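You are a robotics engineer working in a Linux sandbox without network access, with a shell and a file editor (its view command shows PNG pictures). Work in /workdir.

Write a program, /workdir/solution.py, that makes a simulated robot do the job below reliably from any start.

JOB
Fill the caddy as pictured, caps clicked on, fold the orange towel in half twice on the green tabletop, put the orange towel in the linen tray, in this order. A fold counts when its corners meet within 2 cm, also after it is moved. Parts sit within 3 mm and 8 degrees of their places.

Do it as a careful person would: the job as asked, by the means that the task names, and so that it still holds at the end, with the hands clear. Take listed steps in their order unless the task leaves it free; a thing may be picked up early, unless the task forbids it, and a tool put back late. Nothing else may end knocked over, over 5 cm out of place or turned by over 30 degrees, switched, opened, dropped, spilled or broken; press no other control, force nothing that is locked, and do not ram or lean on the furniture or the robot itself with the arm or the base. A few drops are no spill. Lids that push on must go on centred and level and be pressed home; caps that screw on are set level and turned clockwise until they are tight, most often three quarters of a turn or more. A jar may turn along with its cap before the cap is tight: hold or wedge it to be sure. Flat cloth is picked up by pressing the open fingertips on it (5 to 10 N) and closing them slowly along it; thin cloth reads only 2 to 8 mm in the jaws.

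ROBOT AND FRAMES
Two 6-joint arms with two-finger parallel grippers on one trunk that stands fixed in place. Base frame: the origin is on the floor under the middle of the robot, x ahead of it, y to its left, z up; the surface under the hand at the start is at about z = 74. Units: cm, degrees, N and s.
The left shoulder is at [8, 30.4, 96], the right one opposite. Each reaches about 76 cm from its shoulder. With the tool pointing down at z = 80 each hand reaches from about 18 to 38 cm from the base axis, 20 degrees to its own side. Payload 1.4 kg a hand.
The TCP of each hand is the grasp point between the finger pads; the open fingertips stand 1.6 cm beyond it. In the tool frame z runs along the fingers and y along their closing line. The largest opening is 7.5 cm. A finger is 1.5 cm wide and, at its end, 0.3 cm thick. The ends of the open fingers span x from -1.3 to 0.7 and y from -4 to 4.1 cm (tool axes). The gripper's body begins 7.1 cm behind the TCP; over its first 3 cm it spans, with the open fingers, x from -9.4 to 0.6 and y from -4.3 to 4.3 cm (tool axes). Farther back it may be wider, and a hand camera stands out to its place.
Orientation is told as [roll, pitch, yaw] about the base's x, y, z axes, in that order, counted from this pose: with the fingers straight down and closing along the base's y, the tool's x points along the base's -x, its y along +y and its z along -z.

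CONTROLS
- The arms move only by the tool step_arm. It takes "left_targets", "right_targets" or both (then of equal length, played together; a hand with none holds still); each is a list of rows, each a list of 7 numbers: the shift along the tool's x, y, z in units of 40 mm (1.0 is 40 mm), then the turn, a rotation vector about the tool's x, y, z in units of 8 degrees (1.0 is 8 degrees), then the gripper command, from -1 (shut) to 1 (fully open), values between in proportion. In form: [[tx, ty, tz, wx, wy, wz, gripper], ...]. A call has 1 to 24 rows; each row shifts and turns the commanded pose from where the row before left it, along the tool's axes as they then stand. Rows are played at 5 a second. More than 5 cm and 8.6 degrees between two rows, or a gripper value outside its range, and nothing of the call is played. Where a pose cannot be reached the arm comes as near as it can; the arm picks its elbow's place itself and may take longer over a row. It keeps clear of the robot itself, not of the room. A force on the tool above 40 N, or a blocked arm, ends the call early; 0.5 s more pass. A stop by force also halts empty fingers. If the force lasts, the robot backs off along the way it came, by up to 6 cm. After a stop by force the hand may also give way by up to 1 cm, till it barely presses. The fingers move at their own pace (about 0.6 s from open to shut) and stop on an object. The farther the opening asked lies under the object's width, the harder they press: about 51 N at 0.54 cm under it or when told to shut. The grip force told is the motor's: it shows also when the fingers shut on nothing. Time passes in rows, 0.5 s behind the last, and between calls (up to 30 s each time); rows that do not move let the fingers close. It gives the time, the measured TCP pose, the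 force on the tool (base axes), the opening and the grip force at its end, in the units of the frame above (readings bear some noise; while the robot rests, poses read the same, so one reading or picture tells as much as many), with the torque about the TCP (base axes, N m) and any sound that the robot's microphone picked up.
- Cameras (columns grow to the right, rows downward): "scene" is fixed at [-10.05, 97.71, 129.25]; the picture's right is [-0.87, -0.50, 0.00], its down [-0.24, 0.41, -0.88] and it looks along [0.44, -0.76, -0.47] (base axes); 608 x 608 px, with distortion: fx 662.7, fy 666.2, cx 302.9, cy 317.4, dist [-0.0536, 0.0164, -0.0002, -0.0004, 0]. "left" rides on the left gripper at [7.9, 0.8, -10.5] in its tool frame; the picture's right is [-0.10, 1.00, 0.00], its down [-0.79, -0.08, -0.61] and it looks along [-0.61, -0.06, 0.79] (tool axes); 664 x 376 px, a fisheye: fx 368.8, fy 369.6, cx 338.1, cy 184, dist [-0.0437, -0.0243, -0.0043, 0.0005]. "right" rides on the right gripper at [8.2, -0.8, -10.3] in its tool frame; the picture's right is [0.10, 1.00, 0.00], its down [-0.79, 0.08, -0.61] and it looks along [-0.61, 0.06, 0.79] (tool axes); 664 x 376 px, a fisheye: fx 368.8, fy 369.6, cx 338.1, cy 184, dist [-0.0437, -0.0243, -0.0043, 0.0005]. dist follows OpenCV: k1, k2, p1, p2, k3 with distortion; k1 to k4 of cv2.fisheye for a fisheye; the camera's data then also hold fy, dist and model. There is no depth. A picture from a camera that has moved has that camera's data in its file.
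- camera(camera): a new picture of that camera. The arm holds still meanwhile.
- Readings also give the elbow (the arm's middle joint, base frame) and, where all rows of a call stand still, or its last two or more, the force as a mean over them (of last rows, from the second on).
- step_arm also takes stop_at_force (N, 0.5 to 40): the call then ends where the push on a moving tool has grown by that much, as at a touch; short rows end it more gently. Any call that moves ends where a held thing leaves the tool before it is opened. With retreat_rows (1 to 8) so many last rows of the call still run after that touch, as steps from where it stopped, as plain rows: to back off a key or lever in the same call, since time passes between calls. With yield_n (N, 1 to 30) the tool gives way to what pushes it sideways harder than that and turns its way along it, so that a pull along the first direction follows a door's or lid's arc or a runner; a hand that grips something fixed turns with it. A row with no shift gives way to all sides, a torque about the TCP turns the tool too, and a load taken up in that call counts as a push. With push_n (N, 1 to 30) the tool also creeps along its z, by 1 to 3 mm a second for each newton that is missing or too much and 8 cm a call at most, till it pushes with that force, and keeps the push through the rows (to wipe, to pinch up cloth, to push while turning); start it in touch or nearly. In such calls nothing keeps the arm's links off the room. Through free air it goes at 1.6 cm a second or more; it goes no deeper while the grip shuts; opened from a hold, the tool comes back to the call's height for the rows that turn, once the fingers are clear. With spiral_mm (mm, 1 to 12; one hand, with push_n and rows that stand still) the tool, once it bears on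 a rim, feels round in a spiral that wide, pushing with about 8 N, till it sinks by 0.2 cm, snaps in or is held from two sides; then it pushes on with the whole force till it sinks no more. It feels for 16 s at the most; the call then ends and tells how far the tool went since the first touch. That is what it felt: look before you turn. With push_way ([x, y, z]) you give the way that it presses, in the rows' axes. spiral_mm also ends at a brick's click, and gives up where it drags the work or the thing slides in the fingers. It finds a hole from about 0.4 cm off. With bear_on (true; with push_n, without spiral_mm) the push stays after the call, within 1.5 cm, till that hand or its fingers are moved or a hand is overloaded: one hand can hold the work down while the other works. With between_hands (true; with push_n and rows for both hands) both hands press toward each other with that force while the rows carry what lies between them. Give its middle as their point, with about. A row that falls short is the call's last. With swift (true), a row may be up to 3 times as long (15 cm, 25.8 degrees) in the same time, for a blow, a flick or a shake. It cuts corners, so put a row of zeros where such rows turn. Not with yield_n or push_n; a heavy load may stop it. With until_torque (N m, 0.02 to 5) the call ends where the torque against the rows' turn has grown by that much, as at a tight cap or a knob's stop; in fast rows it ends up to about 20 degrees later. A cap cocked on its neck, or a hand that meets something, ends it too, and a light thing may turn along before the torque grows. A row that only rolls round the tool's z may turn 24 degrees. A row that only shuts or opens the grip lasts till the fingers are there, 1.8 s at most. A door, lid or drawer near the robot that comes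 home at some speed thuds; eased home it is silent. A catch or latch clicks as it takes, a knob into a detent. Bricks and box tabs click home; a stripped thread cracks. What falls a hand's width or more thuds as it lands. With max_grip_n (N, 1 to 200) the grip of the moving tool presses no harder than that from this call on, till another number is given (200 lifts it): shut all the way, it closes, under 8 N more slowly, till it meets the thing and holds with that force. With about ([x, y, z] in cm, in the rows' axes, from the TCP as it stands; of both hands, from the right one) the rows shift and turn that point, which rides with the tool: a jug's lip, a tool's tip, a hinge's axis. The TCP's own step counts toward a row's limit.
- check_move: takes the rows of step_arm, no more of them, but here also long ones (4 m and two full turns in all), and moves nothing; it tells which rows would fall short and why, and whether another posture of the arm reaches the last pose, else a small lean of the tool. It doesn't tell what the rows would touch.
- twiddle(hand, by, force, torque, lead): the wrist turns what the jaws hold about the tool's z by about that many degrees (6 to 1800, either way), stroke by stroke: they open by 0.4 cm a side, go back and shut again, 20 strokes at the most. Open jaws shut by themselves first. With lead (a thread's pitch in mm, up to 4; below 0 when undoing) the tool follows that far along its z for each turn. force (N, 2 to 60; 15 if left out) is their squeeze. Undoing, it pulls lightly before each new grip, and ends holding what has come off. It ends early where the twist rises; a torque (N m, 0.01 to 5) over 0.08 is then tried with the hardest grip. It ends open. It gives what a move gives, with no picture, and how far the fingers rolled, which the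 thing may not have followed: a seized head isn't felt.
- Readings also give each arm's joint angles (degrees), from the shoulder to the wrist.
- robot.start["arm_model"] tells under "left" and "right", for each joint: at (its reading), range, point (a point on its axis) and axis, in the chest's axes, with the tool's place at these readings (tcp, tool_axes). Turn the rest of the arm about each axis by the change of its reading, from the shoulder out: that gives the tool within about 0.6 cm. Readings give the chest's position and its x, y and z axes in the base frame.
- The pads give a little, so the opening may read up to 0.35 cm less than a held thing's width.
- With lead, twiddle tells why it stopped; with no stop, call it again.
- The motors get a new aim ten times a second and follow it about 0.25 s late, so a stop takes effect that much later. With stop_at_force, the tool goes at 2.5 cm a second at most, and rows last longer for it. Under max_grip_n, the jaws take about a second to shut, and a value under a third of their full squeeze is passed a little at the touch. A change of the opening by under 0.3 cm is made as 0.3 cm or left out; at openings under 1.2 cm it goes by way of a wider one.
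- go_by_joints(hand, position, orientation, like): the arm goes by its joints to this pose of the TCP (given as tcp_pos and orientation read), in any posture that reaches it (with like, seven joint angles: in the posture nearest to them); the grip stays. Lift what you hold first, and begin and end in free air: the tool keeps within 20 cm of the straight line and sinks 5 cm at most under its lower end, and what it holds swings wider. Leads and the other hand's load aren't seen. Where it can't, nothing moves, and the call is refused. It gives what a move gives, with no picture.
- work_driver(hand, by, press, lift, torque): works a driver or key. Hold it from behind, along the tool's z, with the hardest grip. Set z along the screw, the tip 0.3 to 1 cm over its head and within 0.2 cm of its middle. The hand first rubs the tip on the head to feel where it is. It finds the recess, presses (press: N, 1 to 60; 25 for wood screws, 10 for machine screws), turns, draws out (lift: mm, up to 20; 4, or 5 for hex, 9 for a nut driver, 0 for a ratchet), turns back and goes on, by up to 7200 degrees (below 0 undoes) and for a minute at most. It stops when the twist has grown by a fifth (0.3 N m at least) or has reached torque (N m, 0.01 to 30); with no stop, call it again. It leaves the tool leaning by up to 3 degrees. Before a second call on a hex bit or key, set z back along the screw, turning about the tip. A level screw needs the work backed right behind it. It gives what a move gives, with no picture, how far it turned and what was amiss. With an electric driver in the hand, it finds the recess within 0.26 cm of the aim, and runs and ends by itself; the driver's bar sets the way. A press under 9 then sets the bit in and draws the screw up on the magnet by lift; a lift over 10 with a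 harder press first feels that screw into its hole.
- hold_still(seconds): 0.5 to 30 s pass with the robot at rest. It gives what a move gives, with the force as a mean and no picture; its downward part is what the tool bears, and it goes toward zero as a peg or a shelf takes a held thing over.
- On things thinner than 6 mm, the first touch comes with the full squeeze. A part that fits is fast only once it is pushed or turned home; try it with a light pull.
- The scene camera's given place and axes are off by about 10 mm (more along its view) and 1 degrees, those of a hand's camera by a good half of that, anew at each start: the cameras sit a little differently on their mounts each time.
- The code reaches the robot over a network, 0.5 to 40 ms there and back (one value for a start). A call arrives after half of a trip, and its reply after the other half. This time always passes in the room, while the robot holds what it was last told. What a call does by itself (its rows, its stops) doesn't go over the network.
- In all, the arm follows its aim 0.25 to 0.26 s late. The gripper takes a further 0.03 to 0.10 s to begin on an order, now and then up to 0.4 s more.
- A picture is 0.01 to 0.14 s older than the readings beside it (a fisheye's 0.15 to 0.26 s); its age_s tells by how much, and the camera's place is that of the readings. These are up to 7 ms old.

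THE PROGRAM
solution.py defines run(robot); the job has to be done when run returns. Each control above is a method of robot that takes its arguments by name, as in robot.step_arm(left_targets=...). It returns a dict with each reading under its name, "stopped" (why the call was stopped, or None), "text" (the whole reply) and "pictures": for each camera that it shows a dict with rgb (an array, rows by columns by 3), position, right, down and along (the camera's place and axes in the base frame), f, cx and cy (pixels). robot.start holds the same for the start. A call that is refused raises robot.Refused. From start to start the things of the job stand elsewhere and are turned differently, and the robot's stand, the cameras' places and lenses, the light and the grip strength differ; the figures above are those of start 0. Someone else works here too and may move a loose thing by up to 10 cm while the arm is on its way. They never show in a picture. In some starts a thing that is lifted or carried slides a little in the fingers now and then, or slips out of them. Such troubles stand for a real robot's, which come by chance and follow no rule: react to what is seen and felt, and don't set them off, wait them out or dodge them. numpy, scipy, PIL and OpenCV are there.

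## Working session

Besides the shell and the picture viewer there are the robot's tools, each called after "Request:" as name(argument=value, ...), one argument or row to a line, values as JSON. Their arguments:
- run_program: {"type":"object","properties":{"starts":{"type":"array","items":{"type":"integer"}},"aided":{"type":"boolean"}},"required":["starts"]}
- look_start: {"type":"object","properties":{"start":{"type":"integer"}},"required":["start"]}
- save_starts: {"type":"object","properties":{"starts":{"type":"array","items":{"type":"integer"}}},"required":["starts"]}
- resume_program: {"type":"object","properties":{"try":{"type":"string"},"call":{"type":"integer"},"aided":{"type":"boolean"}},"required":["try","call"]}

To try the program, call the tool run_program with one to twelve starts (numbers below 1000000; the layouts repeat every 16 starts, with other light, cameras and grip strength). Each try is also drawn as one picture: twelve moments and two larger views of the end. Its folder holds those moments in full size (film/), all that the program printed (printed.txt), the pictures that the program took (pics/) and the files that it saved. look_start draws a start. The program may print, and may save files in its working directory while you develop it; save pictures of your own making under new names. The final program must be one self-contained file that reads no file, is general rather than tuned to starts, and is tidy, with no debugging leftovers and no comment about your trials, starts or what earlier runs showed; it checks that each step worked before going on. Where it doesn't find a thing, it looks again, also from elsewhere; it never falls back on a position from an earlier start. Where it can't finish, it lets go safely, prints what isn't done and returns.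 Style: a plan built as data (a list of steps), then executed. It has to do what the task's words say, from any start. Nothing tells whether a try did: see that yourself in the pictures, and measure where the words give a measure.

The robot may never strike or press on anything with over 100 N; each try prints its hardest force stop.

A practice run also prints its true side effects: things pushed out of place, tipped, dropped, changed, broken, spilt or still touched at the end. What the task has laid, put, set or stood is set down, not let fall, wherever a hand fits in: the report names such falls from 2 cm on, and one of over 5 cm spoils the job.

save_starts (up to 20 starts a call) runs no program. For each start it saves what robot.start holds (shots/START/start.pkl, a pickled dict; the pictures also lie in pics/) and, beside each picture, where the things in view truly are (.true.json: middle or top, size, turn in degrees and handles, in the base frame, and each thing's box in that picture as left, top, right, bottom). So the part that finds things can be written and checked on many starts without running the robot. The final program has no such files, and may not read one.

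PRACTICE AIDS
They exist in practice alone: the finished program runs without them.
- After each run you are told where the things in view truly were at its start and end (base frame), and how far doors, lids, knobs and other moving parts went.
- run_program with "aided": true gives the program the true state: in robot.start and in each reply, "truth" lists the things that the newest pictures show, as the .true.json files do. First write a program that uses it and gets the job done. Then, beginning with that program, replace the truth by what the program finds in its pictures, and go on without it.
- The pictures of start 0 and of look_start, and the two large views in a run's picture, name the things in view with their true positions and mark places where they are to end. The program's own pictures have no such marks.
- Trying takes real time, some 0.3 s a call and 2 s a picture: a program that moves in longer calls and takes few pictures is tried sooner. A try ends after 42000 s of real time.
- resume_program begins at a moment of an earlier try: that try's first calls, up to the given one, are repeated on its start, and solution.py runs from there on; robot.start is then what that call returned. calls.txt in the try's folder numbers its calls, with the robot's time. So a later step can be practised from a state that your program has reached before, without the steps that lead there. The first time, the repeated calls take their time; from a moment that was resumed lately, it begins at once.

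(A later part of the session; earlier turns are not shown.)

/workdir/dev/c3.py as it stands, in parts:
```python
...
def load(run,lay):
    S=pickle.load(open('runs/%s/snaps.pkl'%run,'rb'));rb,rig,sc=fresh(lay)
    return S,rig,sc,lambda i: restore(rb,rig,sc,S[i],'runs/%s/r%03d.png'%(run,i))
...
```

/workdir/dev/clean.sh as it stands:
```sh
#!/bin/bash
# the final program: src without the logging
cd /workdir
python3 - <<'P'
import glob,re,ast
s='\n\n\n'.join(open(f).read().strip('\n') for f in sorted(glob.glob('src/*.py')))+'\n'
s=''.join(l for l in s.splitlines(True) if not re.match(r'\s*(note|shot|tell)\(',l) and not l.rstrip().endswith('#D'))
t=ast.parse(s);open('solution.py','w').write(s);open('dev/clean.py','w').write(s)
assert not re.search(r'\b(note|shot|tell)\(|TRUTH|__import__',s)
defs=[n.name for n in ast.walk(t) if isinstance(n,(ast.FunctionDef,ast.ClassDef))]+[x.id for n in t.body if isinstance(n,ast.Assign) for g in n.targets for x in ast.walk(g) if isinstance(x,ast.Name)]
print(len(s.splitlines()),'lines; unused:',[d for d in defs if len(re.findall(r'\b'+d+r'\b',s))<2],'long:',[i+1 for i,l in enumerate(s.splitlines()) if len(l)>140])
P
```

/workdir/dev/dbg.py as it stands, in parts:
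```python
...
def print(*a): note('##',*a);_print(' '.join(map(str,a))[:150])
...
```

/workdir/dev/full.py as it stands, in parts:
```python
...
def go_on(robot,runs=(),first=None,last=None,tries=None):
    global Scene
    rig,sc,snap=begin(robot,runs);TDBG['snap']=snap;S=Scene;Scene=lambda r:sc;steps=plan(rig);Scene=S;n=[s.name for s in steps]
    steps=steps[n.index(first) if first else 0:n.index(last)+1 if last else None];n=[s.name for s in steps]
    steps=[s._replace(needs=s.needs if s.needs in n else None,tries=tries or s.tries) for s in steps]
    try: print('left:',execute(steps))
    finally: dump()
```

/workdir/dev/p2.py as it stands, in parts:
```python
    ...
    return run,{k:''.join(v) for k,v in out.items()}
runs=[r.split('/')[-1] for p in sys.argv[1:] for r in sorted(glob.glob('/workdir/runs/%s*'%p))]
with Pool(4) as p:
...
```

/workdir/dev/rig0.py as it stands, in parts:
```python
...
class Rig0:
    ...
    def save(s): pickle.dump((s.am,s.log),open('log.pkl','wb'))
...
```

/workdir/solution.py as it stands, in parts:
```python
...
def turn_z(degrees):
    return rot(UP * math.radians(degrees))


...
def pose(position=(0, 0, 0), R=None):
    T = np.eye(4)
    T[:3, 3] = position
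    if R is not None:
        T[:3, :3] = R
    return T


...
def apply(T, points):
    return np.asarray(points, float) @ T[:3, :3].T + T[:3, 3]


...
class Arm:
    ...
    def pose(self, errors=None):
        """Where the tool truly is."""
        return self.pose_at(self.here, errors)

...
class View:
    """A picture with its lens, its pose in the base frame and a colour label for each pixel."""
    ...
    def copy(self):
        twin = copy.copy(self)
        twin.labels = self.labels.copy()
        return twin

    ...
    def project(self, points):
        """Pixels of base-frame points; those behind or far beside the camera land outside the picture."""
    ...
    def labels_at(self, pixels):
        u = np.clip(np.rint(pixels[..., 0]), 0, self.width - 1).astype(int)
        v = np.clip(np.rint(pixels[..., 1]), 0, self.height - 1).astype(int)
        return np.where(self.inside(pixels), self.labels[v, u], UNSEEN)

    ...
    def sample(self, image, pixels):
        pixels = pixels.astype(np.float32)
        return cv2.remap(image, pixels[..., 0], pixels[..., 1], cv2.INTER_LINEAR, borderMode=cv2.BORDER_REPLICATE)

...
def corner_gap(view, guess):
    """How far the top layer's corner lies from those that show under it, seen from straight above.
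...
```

```bash
cd /workdir && sed -i "s/execute(steps))/execute(steps,rig))/" dev/full.py && cat dev/full.py && grep -n "def corner_gap" -A75 src/70_cloth.py && grep -n "class View" -A60 src/30_vision.py
```

```text
def gap():
    C=truec()[:,:2];return round(float(cdist(C,C).max()),1)
_tell=tell
def tell(label=''): _tell(label+(' MAX %s'%gap() if 'orange towel' in TRUTH and gap()<12 else ''))
_finit=Folder.__init__
def _finit2(self,*a): _finit(self,*a);adopt(self,TDBG.get('snap'))
Folder.__init__=_finit2
def go_on(robot,runs=(),first=None,last=None,tries=None):
    global Scene
    rig,sc,snap=begin(robot,runs);TDBG['snap']=snap;S=Scene;Scene=lambda r:sc;steps=plan(rig);Scene=S;n=[s.name for s in steps]
    steps=steps[n.index(first) if first else 0:n.index(last)+1 if last else None];n=[s.name for s in steps]
    steps=[s._replace(needs=s.needs if s.needs in n else None,tries=tries or s.tries) for s in steps]
    try: print('left:',execute(steps,rig))
    finally: dump()
105:def corner_gap(view, guess):
106-    """How far the top layer's corner lies from those that show under it, seen from straight above.
107-
108-    The guess at the corners' place has x and y pointing out of the cloth. Where there is no corner, the gap is endless.
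109-    """
110-    grid = np.arange(-8, 4, 0.08)
111-    x, y = np.meshgrid(grid, grid)
112-    pixels = view.project(apply(guess, np.stack([x, y, 0 * x], axis=-1)))
113-    seen = ndimage.binary_erosion(view.labels_at(pixels) != UNSEEN, iterations=4, border_value=1)
114-    cloth = ndimage.binary_opening(seen & (view.sample(view.ruddy, pixels) > 0.4), iterations=2)
115-    light = np.log(view.sample(view.rgb, pixels) + 40)
116-
117-    def edges(axis, least):
118-        order = np.eye(3, dtype=int)[axis]
119-        slope = np.linalg.norm(ndimage.gaussian_filter(light, (3, 3, 0) - 1.5 * order, order), axis=2)
120-        return seen & (slope > max(least, 4 * np.median(slope[cloth]))) & (slope == ndimage.maximum_filter1d(slope, 9, axis))
121-
122-    ends, sides = np.where(cloth, y, -99).max(axis=0), np.where(cloth, x, -99).max(axis=1)
123-    if min(ends.max(), sides.max()) < -3.5:
124-        return math.inf
125-    side = np.median(sides[np.abs(grid - ends.max() + 3) < 1])
126-    columns = np.abs(grid - side + 1.3) < 0.7
127-    if not columns.any():
128-        return math.inf
129-    end = np.median(ends[columns])
130-    top_end = np.median(np.where(edges(0, 0.016) & (y > end - 4), y, end).min(axis=0)[columns])
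131-    top_side = np.median(np.where(edges(1, 0.03) & (x > side - 3), x, side).min(axis=1)[np.abs(grid - top_end + 0.8) < 0.4])
132-    rows = (grid > top_end - 0.5) & (grid < end - 0.3)
133-    return np.hypot(sides[rows] - top_side, grid[rows] + 0.3 - top_end).max(initial=0)
134-
135-
136-class Footprint:
137-    """The part of the table that the towel covers, as far as several pictures agree on it."""
138-
139-    GRID = lattice((10, 85), (-70, 35), (TABLE_Z + 0.3,) * 2, 0.5).reshape(211, 151, 3)
140-
141-    def __init__(self, silhouettes):
142-        votes = np.array([silhouette.covers(self.GRID) for silhouette in silhouettes])
143-        parts, count = ndimage.label(ndimage.binary_opening((votes == 1).any(axis=0) & ~(votes == 0).any(axis=0)))
144-        self.mask = parts == 1 + np.argmax(np.bincount(parts.ravel(), minlength=2)[1:])
145-        self.points = self.GRID[self.mask] * (1, 1, 0) + TABLE_Z * UP
146-        self.area = 0.25 * len(self.points)
147-        if self.area < 60:
148-            raise Trouble("the towel does not show")
149-        self.middle = self.points.mean(axis=0)
150-
151-    def ends(self):
152-        """The two points that lie farthest apart."""
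153-        hull = self.points[ConvexHull(self.points[:, :2]).vertices]
154-        return hull[list(np.unravel_index(cdist(hull, hull).argmax(), (len(hull),) * 2))]
155-
156-    def rectangle(self):
157-        """The smallest rectangle around it: its middle, the way and the lengths of its sides, and how well it is filled."""
158-        corners = np.pad(cv2.boxPoints(cv2.minAreaRect(self.points[:, :2].astype(np.float32))), ((0, 0), (0, 1))).astype(float)
159-        long, short = sorted((corners[1] - corners[0], corners[2] - corners[1]), key=norm, reverse=True)
160-        size = norm(long) + 0.3, norm(short) + 0.3
161-        return level(corners.mean(axis=0)), unit(long), size, self.area / (size[0] * size[1])
162-
163-    def ends_towards(self, way):
164-        """Points of the outline, a few centimetres apart, from the one that lies farthest some way."""
165-        rim, ends = self.GRID[self.mask & ~ndimage.binary_erosion(self.mask)], []
166-        for point in rim[np.argsort(-rim @ way)]:
167-            if (point - self.middle) @ way > 0 and all(norm(point - end) > 2.5 for end in ends):
168-                ends.append(level(point))
169-        return ends
170-
171-    def outward(self, point):
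172-        """The way out of the towel at a point of its outline."""
173-        return unit(level(point) - self.points[np.linalg.norm(self.points - level(point), axis=1) < 7].mean(axis=0))
6:class View:
7-    """A picture with its lens, its pose in the base frame and a colour label for each pixel."""
8-
9-    def __init__(self, picture):
10-        self.rgb = np.asarray(picture["rgb"], np.float32)
11-        self.height, self.width = self.rgb.shape[:2]
12-        self.focal = vec(picture["f"], picture["fy"])
13-        self.centre = vec(picture["cx"], picture["cy"])
14-        self.dist = np.array(picture["dist"], float)
15-        self.fisheye = picture["model"] == "fisheye"
16-        self.pose = camera_pose(picture)
17-        self.labels = self.label_colours()
18-
19-    def label_colours(self):
20-        """Colours are judged against the tabletop's, which takes out exposure and colour cast."""
21-        level = np.log(cv2.GaussianBlur(self.rgb, (0, 0), 0.7) + 8)
22-        red, blue, bright = level[..., 0] - level[..., 1], level[..., 2] - level[..., 1], level.max(axis=2)
23-        table = (red < -0.07) & (red > -0.45) & (blue < -0.03) & (blue > -0.45) & (bright > 4.2)
24-        usual = (-0.16, -0.21, 5.0)
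25-        if table.sum() > 4000:
26-            usual = [np.median(channel[table]) for channel in (red, blue, bright)]
27-        red, blue, bright = red - usual[0], blue - usual[1], bright - usual[2]
28-        shade = np.minimum(bright, 0)
29-        labels = np.full(red.shape, OTHER, np.uint8)
30-        neutral = (red > 0.08) & (red < 0.42) & (blue > -0.16) & (blue < 0.42)
31-        labels[neutral] = GREY
32-        labels[neutral & (bright > -0.3)] = PALE
33-        labels[(bright < -0.55) & (red > -0.05) & (red < 0.5) & (blue > -0.25)] = DARK
34-        labels[(red < 0.085) & (blue < 0.13) & (blue > -0.6)] = TABLE
35-        labels[(red > 0.15) & (blue < -0.2)] = WOOD
36-        labels[(bright < -1.05) | ((bright < -0.7) & (red > 0.085))] = DARK
37-        labels[(red > 0.1) & (red < 0.62) & (blue < -0.6 + 0.3 * shade)] = YELLOW
38-        labels[(red > 0.56 - 0.15 * shade) & (blue < 0.08)] = ORANGE
39-        labels[(red > 0.42 - 0.1 * shade) & (blue > 0.13)] = PINK
40-        labels[(red < 0.1) & (blue - 0.25 * red > 0.42)] = BLUE
41-        labels[(red < -0.1) & (blue < -0.1) & (red + blue < -0.42 + 0.65 * shade)] = GREEN
42-        self.creamy, self.ruddy = bright - 3 * blue, red
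43-        return labels
44-
45-    def copy(self):
46-        twin = copy.copy(self)
47-        twin.labels = self.labels.copy()
48-        return twin
49-
50-    @property
51-    def eye(self):
52-        return self.pose[:3, 3]
53-
54-    def project(self, points):
55-        """Pixels of base-frame points; those behind or far beside the camera land outside the picture."""
56-        local = (np.asarray(points, float) - self.eye) @ self.pose[:3, :3]
57-        radius = np.maximum(np.hypot(local[..., 0], local[..., 1]), 1e-9)
58-        angle = np.arctan2(radius, local[..., 2])
59-        k = self.dist
60-        if self.fisheye:
61-            a = angle * angle
62-            spread = np.where(angle < 1.15, angle * (1 + a * (k[0] + a * (k[1] + a * (k[2] + a * k[3])))), 2 * angle)
63-        else:
64-            a = np.tan(np.minimum(angle, 1.0)) ** 2
65-            spread = np.sqrt(a) * (1 + a * (k[0] + a * k[1]))
66-        return self.centre + self.focal * local[..., :2] * (spread / radius)[..., None]
```

```bash
cd /workdir && dev/clean.sh; ls runs/094_start99/pics | tail -12; ls runs/094_start99; cat runs/094_start99/pics/527_right.json | head -50; for s in 101 105 111; do ls runs/094_start$s/pics/*.png | tail -8 | xargs -n1 basename | tr '\n' ' '; echo; done
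```

```text
2708 lines; unused: [] long: []
544_left.json
544_left.png
546_left.json
546_left.png
548_left.json
548_left.png
553_left.json
553_left.png
556_left.json
556_left.png
561_left.json
561_left.png
calls.txt
film
film.png
pics
printed.txt
solution.py
{"position": [48.13, -24.91, 97.42], "right": [0.9881, 0.1387, 0.0666], "down": [0.1141, -0.951, 0.2873], "along": [0.1032, -0.2763, -0.9555], "f": 368.8, "cx": 338.1, "cy": 184.0, "fy": 369.6, "dist": [-0.0437, -0.0243, -0.0043, 0.0005], "model": "fisheye", "age_s": 0.231}534_right.png 541_right.png 545_left.png 548_left.png 550_left.png 555_left.png 558_left.png 563_left.png 
736_right.png 745_right.png 749_left.png 751_left.png 753_left.png 757_left.png 759_left.png 764_left.png 
944_right.png 960_left.png 962_left.png 970_right.png 972_right.png 981_right.png 983_right.png 985_right.png 
```

```bash
cd /workdir && cat > dev/cg.py <<'E'
"""offline corner_gap on clean-run pictures"""
import sys,glob,json,numpy as np,importlib.util,cv2
from PIL import Image
sp=importlib.util.spec_from_file_location('s','solution.py');S=importlib.util.module_from_spec(sp);sp.loader.exec_module(S)
tiles=[]
for r in sum((sorted(glob.glob('runs/%s*'%a)) for a in sys.argv[1:]),[]):
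    for f in sorted(glob.glob(r+'/pics/*.json'),key=lambda f:int(f.split('/')[-1].split('_')[0])):
        if 'scene' in f or 'true' in f: continue
        d=json.load(open(f))
        if not(95.5<d['position'][2]<98.5 and d['along'][2]<-0.9): continue
        d['rgb']=np.array(Image.open(f[:-5]+'.png').convert('RGB'));v=S.View(d)
        c=v.eye-np.array([0,0,21.5]);g=np.arange(-9,4,0.1);x,y=np.meshgrid(g,g);P=c+np.stack([x,y,0*x],-1)
        m=(v.labels_at(v.project(P))==S.ORANGE)
        if not 0.2<m.mean()<0.7: continue
        a=cv2.minAreaRect(np.c_[x[m],y[m]].astype(np.float32))[2];a=(a+45)%90-45
        G=S.pose(c,S.turn_z(a))@S.pose((0.5,0.5,0));gap=S.corner_gap(v,G)
        print(f,np.round(d['position'],1),round(a),round(gap,2))
        g=np.arange(-7,3,0.03);x,y=np.meshgrid(g,g[::-1]);im=v.sample(v.rgb,v.project(S.apply(G,np.stack([x,y,0*x],-1)))).astype(np.uint8).copy()
        cv2.putText(im,f.split('/')[1][4:]+' '+f.split('/')[-1][:-5]+' %.2f'%gap,(3,14),0,0.5,(255,255,255),1);tiles.append(im)
while len(tiles)%4: tiles.append(0*tiles[0])
Image.fromarray(np.vstack([np.hstack(tiles[i:i+4]) for i in range(0,len(tiles),4)])).save('v/m.png')
E
python3 dev/cg.py 094
```

```text
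runs/094_start101/pics/494_left.json [42.7 23.2 97.5] 0 1.5
runs/094_start101/pics/496_left.json [42.5 22.8 96.6] 2 1.55
runs/094_start101/pics/530_right.json [ 48.4 -13.   97.4] 0 1.77
runs/094_start101/pics/532_right.json [ 48.5 -12.9  97.2] 0 1.66
runs/094_start105/pics/678_left.json [47.4 19.6 97.9] 0 1.42
runs/094_start105/pics/680_left.json [47.1 19.2 97. ] 0 1.42
runs/094_start105/pics/732_right.json [ 46.5 -15.4  98. ] 0 2.14
runs/094_start105/pics/734_right.json [ 46.7 -15.1  97.6] 0 1.53
runs/094_start111/pics/1152_left.json [44.4 14.4 96.9] 4 1.68
runs/094_start111/pics/1154_left.json [44.4 14.7 97. ] 0 1.81
runs/094_start111/pics/1205_right.json [ 45.2 -20.2  97.6] 0 1.42
runs/094_start111/pics/1207_right.json [ 45.1 -19.4  97.6] 0 1.57
runs/094_start99/pics/482_left.json [49.5  9.4 96.6] 0 1.63
runs/094_start99/pics/527_right.json [ 48.1 -24.9  97.4] 0 1.95
runs/094_start99/pics/529_right.json [ 48.1 -25.2  97.3] 0 1.88
```

View /workdir/v/m.png

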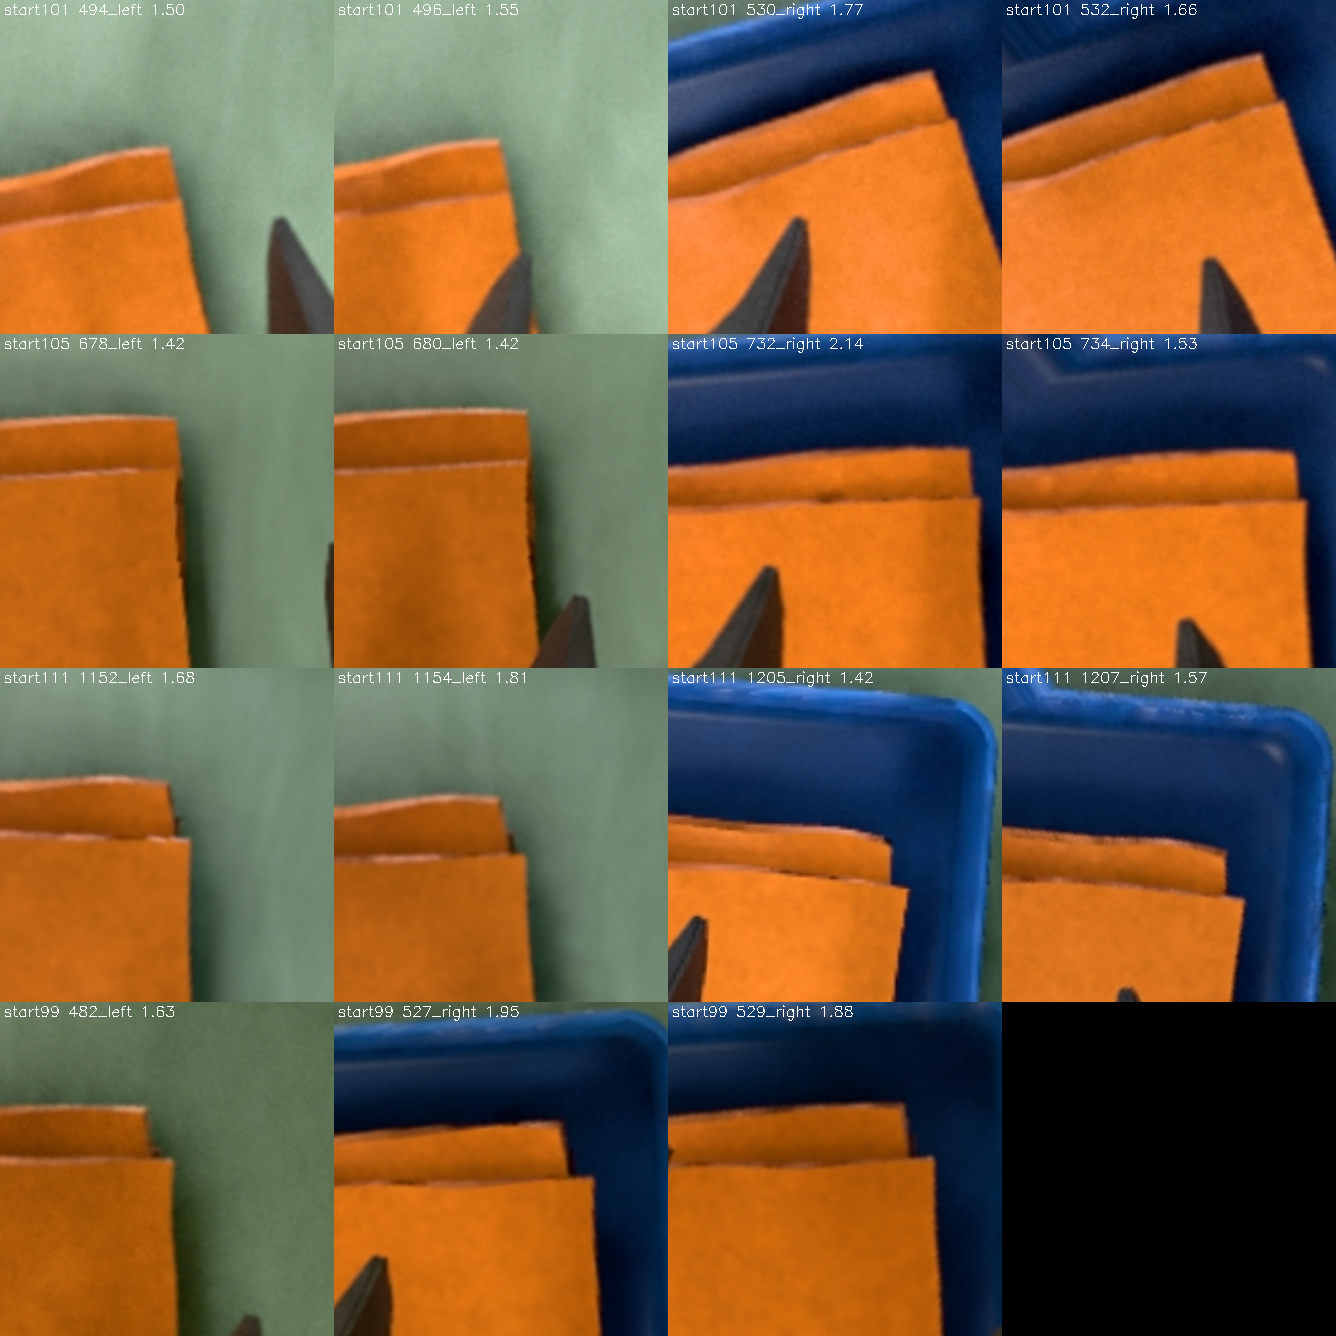

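Request:
run_program(
  starts=[112,113,114,116,118],
)

```text
start 112: the program ran to its end; ended at 856 s after 518 calls; force stops 0; side effects: none; picture: runs/095_start112/film.png
truly, at the start (base frame, cm): shampoo bottle middle [19.2, 56.8, 79.1], turned -134.0 degrees; shower gel bottle middle [36.9, 20.3, 79.1], turned 151.0 degrees; conditioner bottle middle [21.8, 31.2, 79.1], turned 36.0 degrees; tooth mug middle [19.0, 41.0, 77.5], turned -3.0 degrees; guest soap middle [34.1, 50.4, 75.1], turned -88.0 degrees; small nail brush middle [27.1, 49.6, 75.2], turned 32.0 degrees; shower coin middle [28.3, 24.3, 75.8], turned -100.0 degrees; blue bottle cap middle [29.1, 12.2, 75.0], turned 49.0 degrees; green bottle cap middle [44.3, 18.5, 75.0], turned 83.0 degrees; pink bottle cap middle [27.5, 37.0, 75.0], turned 96.0 degrees; orange towel middle [40.3, -12.3, 76.0], its own corners [[39.9, -6.4, 74.2], [48.2, -20.5, 74.3], [40.5, -25.2, 75.0], [33.3, 2.5, 74.3]], 26% lying open; green tabletop top [47.0, -1.0, 74.0], turned 90.0 degrees; kit basket top [37.0, -36.2, 74.4], turned -98.0 degrees; linen tray middle [37.0, -36.2, 76.2], turned -98.0 degrees; token holder middle [28.5, 24.2, 74.7], turned -100.0 degrees; shower caddy middle [45.0, 36.5, 75.7], turned -90.0 degrees
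truly, at the end (base frame, cm): shampoo bottle middle [48.2, 43.7, 79.9], turned -165.0 degrees; shower gel bottle middle [48.3, 37.5, 79.9], turned 176.0 degrees; conditioner bottle middle [48.4, 31.3, 79.9], turned 78.0 degrees; tooth mug middle [42.0, 44.2, 78.3], turned -11.0 degrees; guest soap middle [41.8, 38.3, 75.9], turned -90.0 degrees; small nail brush middle [41.9, 31.5, 76.1], turned 90.0 degrees; shower coin middle [48.4, 26.9, 76.1], turned -90.0 degrees; blue bottle cap middle [48.2, 43.7, 84.9], turned 110.0 degrees; green bottle cap middle [48.3, 37.5, 84.9], turned 104.0 degrees; pink bottle cap middle [48.4, 31.3, 84.9], turned 86.0 degrees; orange towel middle [36.4, -35.6, 75.6], its own corners [[25.8, -27.2, 75.4], [25.3, -26.1, 76.1], [26.8, -26.2, 76.4], [26.4, -26.9, 74.7]], 27% lying open; green tabletop top [47.0, -1.0, 74.0], turned 90.0 degrees; kit basket top [36.4, -36.5, 74.4], turned -100.0 degrees; linen tray middle [36.4, -36.5, 76.2], turned -100.0 degrees; shower caddy middle [45.0, 36.5, 75.7], turned -90.0 degrees; token holder middle [28.4, 24.4, 74.7], turned -100.0 degrees
mug: it does not show where it was
mug: it does not show where it was
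coin: it does not show where it was
coin: it does not show where it was
coin: the fingers missed it
All done.

start 113: the program ran to its end; ended at 892 s after 524 calls; force stops 0; side effects: none; picture: runs/095_start113/film.png
truly, at the start (base frame, cm): shampoo bottle middle [27.8, 36.4, 79.1], turned -49.0 degrees; shower gel bottle middle [40.7, 53.6, 79.1], turned 42.0 degrees; conditioner bottle middle [29.3, 44.8, 79.1], turned -96.0 degrees; tooth mug middle [33.3, 10.8, 77.5], turned 109.0 degrees; guest soap middle [22.1, 43.4, 75.1], turned -174.0 degrees; small nail brush middle [29.1, 56.2, 75.2], turned 31.0 degrees; shower coin middle [32.6, 27.5, 75.8], turned -115.0 degrees; blue bottle cap middle [22.4, 11.2, 75.0], turned 5.0 degrees; green bottle cap middle [38.9, 43.5, 75.0], turned 108.0 degrees; pink bottle cap middle [54.0, 18.7, 75.0], turned -25.0 degrees; orange towel middle [41.3, -12.2, 76.1], its own corners [[37.8, -7.5, 74.2], [52.2, -15.1, 74.3], [48.3, -23.4, 74.8], [29.3, -4.9, 74.3]], 26% lying open; green tabletop top [52.0, -1.0, 74.0], turned 90.0 degrees; kit basket top [41.0, -38.6, 74.4], turned -108.0 degrees; token holder middle [32.8, 27.4, 74.7], turned -115.0 degrees; shower caddy middle [50.0, 36.5, 75.7], turned -90.0 degrees
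truly, at the end (base frame, cm): shampoo bottle middle [53.3, 43.6, 79.9], turned -49.0 degrees; shower gel bottle middle [53.3, 37.5, 79.9], turned 27.0 degrees; conditioner bottle middle [53.3, 31.3, 79.9], turned -106.0 degrees; tooth mug middle [47.0, 44.3, 78.3], turned 169.0 degrees; guest soap middle [46.8, 38.3, 75.9], turned -90.0 degrees; small nail brush middle [46.7, 31.4, 76.1], turned 90.0 degrees; shower coin middle [53.2, 26.8, 76.1], turned -90.0 degrees; blue bottle cap middle [53.3, 43.6, 84.9], turned -22.0 degrees; green bottle cap middle [53.3, 37.5, 84.9], turned 108.0 degrees; pink bottle cap middle [53.3, 31.3, 84.9], turned -25.0 degrees; orange towel middle [40.7, -38.4, 75.6], its own corners [[31.1, -28.4, 74.7], [31.6, -29.2, 76.8], [30.5, -28.6, 75.8], [30.7, -28.6, 75.2]], 26% lying open; green tabletop top [52.0, -1.0, 74.0], turned 90.0 degrees; kit basket top [41.1, -38.6, 74.4], turned -109.0 degrees; linen tray middle [41.1, -38.6, 76.2], turned -109.0 degrees; token holder middle [32.6, 27.7, 74.7], turned -115.0 degrees; shower caddy middle [50.0, 36.5, 75.7], turned -90.0 degrees
blue cap: the arm did not follow
mug: it has been moved
coin holder: stopped in row 13 (left hand): the held thing left the tool; the commanded pose is now the measured one
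All done.

start 114: the program ran to its end; ended at 1089 s after 619 calls; force stops 0; side effects: none; picture: runs/095_start114/film.png
truly, at the start (base frame, cm): shampoo bottle middle [30.0, 36.7, 79.1], turned -24.0 degrees; shower gel bottle middle [41.6, -1.3, 79.1], turned 56.0 degrees; conditioner bottle middle [23.8, 22.1, 79.1], turned -7.0 degrees; tooth mug middle [32.0, 49.6, 77.5], turned -137.0 degrees; guest soap middle [34.2, 7.7, 75.1], turned 158.0 degrees; small nail brush middle [37.7, 32.1, 75.2], turned 124.0 degrees; shower coin middle [45.4, 11.8, 75.8], turned -110.0 degrees; blue bottle cap middle [33.5, 42.7, 75.0], turned -45.0 degrees; green bottle cap middle [35.9, 16.7, 75.0], turned -14.0 degrees; pink bottle cap middle [27.6, 28.6, 75.0], turned 55.0 degrees; orange towel middle [43.0, -15.5, 76.2], its own corners [[39.0, -11.4, 74.2], [54.1, -17.4, 74.3], [50.9, -25.7, 75.2], [30.7, -9.9, 74.3]], 25% lying open; green tabletop top [52.0, -11.0, 74.0], turned 90.0 degrees; kit basket top [50.5, -45.3, 74.4], turned -84.0 degrees; token holder middle [45.6, 11.7, 74.7], turned -110.0 degrees; shower caddy middle [50.0, 26.5, 75.7], turned -90.0 degrees; leaflet middle [70.8, 21.8, 87.3], turned -82.0 degrees
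truly, at the end (base frame, cm): shampoo bottle middle [53.2, 33.7, 79.9], turned -38.0 degrees; shower gel bottle middle [53.3, 27.5, 79.9], turned 141.0 degrees; conditioner bottle middle [53.3, 21.3, 79.9], turned -18.0 degrees; tooth mug middle [46.9, 34.3, 78.3], turned -151.0 degrees; guest soap middle [46.8, 28.2, 75.9], turned -90.0 degrees; small nail brush middle [46.8, 21.5, 76.1], turned 90.0 degrees; shower coin middle [53.4, 16.8, 76.1], turned -90.0 degrees; blue bottle cap middle [53.2, 33.7, 84.9], turned -6.0 degrees; green bottle cap middle [53.3, 27.5, 84.9], turned -8.0 degrees; pink bottle cap middle [53.3, 21.3, 84.9], turned 94.0 degrees; orange towel middle [49.2, -46.8, 75.6], its own corners [[36.7, -41.2, 74.7], [36.9, -41.5, 76.5], [36.3, -41.3, 76.0], [36.0, -42.2, 75.5]], 26% lying open; green tabletop top [52.0, -11.0, 74.0], turned 90.0 degrees; kit basket top [49.3, -45.6, 74.4], turned -85.0 degrees; linen tray middle [49.3, -45.6, 76.2], turned -85.0 degrees; shower caddy middle [50.0, 26.5, 75.7], turned -90.0 degrees; token holder middle [45.2, 11.9, 74.7], turned -112.0 degrees
All done.

start 116: the program ran to its end; ended at 1603 s after 887 calls; force stops 0; side effects: none; picture: runs/095_start116/film.png
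truly, at the start (base frame, cm): shampoo bottle middle [27.8, 17.7, 79.1], turned 49.0 degrees; shower gel bottle middle [33.2, 44.6, 79.1], turned -77.0 degrees; conditioner bottle middle [30.1, 26.5, 79.1], turned -146.0 degrees; tooth mug middle [29.7, 38.2, 77.5], turned -1.0 degrees; guest soap middle [31.7, 8.3, 75.1], turned 63.0 degrees; small nail brush middle [45.9, 48.0, 75.2], turned 119.0 degrees; shower coin middle [50.6, 10.3, 75.8], turned -77.0 degrees; blue bottle cap middle [47.5, 15.9, 75.0], turned -74.0 degrees; green bottle cap middle [40.4, 38.8, 75.0], turned 72.0 degrees; pink bottle cap middle [36.2, 20.1, 75.0], turned 7.0 degrees; orange towel middle [44.5, -6.0, 76.1], its own corners [[42.2, -0.8, 74.2], [54.1, -11.9, 74.3], [48.3, -18.4, 74.7], [35.1, 3.6, 74.3]], 25% lying open; green tabletop top [57.0, -6.0, 74.0], turned 90.0 degrees; kit basket top [50.6, -46.2, 74.4], turned -71.0 degrees; token holder middle [50.8, 10.3, 74.7], turned -77.0 degrees; shower caddy middle [55.0, 31.5, 75.7], turned -90.0 degrees; linen tray middle [50.6, -46.2, 76.2], turned -71.0 degrees
truly, at the end (base frame, cm): shampoo bottle middle [58.1, 38.8, 79.9], turned 80.0 degrees; shower gel bottle middle [58.2, 32.6, 79.9], turned -97.0 degrees; conditioner bottle middle [58.3, 26.3, 79.9], turned -145.0 degrees; tooth mug middle [51.9, 39.3, 78.3], turned -12.0 degrees; guest soap middle [51.8, 33.2, 75.9], turned 91.0 degrees; small nail brush middle [51.8, 26.5, 76.1], turned 90.0 degrees; shower coin middle [58.2, 21.8, 76.1], turned -89.0 degrees; blue bottle cap middle [58.1, 38.8, 84.9], turned -55.0 degrees; green bottle cap middle [58.2, 32.6, 84.9], turned 63.0 degrees; pink bottle cap middle [58.3, 26.3, 84.9], turned 18.0 degrees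; orange towel middle [49.8, -46.4, 75.6], its own corners [[36.3, -43.5, 75.5], [36.0, -43.3, 76.0], [37.1, -42.5, 76.9], [36.5, -43.3, 74.9]], 26% lying open; green tabletop top [57.0, -6.0, 74.0], turned 90.0 degrees; kit basket top [50.5, -46.5, 74.4], turned -72.0 degrees; linen tray middle [50.5, -46.5, 76.2], turned -72.0 degrees; shower caddy middle [54.9, 31.5, 75.7], turned -90.0 degrees
fold the towel again: the towel's edges do not meet
All done.

start 118: the program ran to its end; ended at 1049 s after 587 calls; force stops 0; side effects: none; picture: runs/095_start118/film.png
truly, at the start (base frame, cm): shampoo bottle middle [24.6, 28.2, 79.1], turned 1.0 degrees; shower gel bottle middle [28.5, -0.4, 79.1], turned 148.0 degrees; conditioner bottle middle [34.4, 21.5, 79.1], turned 110.0 degrees; tooth mug middle [45.7, 37.9, 77.5], turned -63.0 degrees; guest soap middle [29.6, 37.9, 75.1], turned -67.0 degrees; small nail brush middle [25.7, 15.6, 75.2], turned -87.0 degrees; shower coin middle [27.2, 6.6, 75.8], turned -86.0 degrees; blue bottle cap middle [36.4, 13.9, 75.0], turned 55.0 degrees; green bottle cap middle [35.9, 33.4, 75.0], turned 33.0 degrees; pink bottle cap middle [44.9, 0.4, 75.0], turned 131.0 degrees; orange towel middle [48.7, -17.5, 76.1], its own corners [[46.1, -12.2, 74.2], [58.8, -22.5, 74.3], [53.4, -29.6, 75.1], [37.9, -8.0, 74.3]], 25% lying open; green tabletop top [52.0, -16.0, 74.0], turned 90.0 degrees; kit basket top [41.6, -56.8, 74.4], turned -77.0 degrees; token holder middle [27.4, 6.6, 74.7], turned -86.0 degrees; shower caddy middle [50.0, 21.5, 75.7], turned -90.0 degrees; leaflet middle [70.0, 10.8, 87.3], turned -97.0 degrees
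truly, at the end (base frame, cm): shampoo bottle middle [53.2, 28.8, 79.9], turned -31.0 degrees; shower gel bottle middle [53.2, 22.6, 79.9], turned 175.0 degrees; conditioner bottle middle [53.3, 16.4, 79.9], turned 115.0 degrees; tooth mug middle [47.0, 29.3, 78.3], turned -73.0 degrees; guest soap middle [46.8, 23.2, 75.9], turned 91.0 degrees; small nail brush middle [46.8, 16.5, 76.1], turned 91.0 degrees; shower coin middle [53.4, 11.9, 76.1], turned -90.0 degrees; blue bottle cap middle [53.2, 28.8, 84.9], turned 76.0 degrees; green bottle cap middle [53.2, 22.6, 84.9], turned 22.0 degrees; pink bottle cap middle [53.3, 16.4, 84.9], turned 142.0 degrees; orange towel middle [40.7, -56.1, 75.6], its own corners [[27.4, -51.8, 75.6], [27.2, -51.7, 76.1], [28.7, -51.1, 76.9], [28.0, -51.6, 75.0]], 26% lying open; green tabletop top [52.0, -16.0, 74.0], turned 90.0 degrees; kit basket top [41.1, -56.8, 74.4], turned -78.0 degrees; linen tray middle [41.1, -56.8, 76.2], turned -78.0 degrees; shower caddy middle [49.9, 21.5, 75.7], turned -90.0 degrees; token holder middle [27.4, 6.7, 74.7], turned -86.0 degrees
All done.
```

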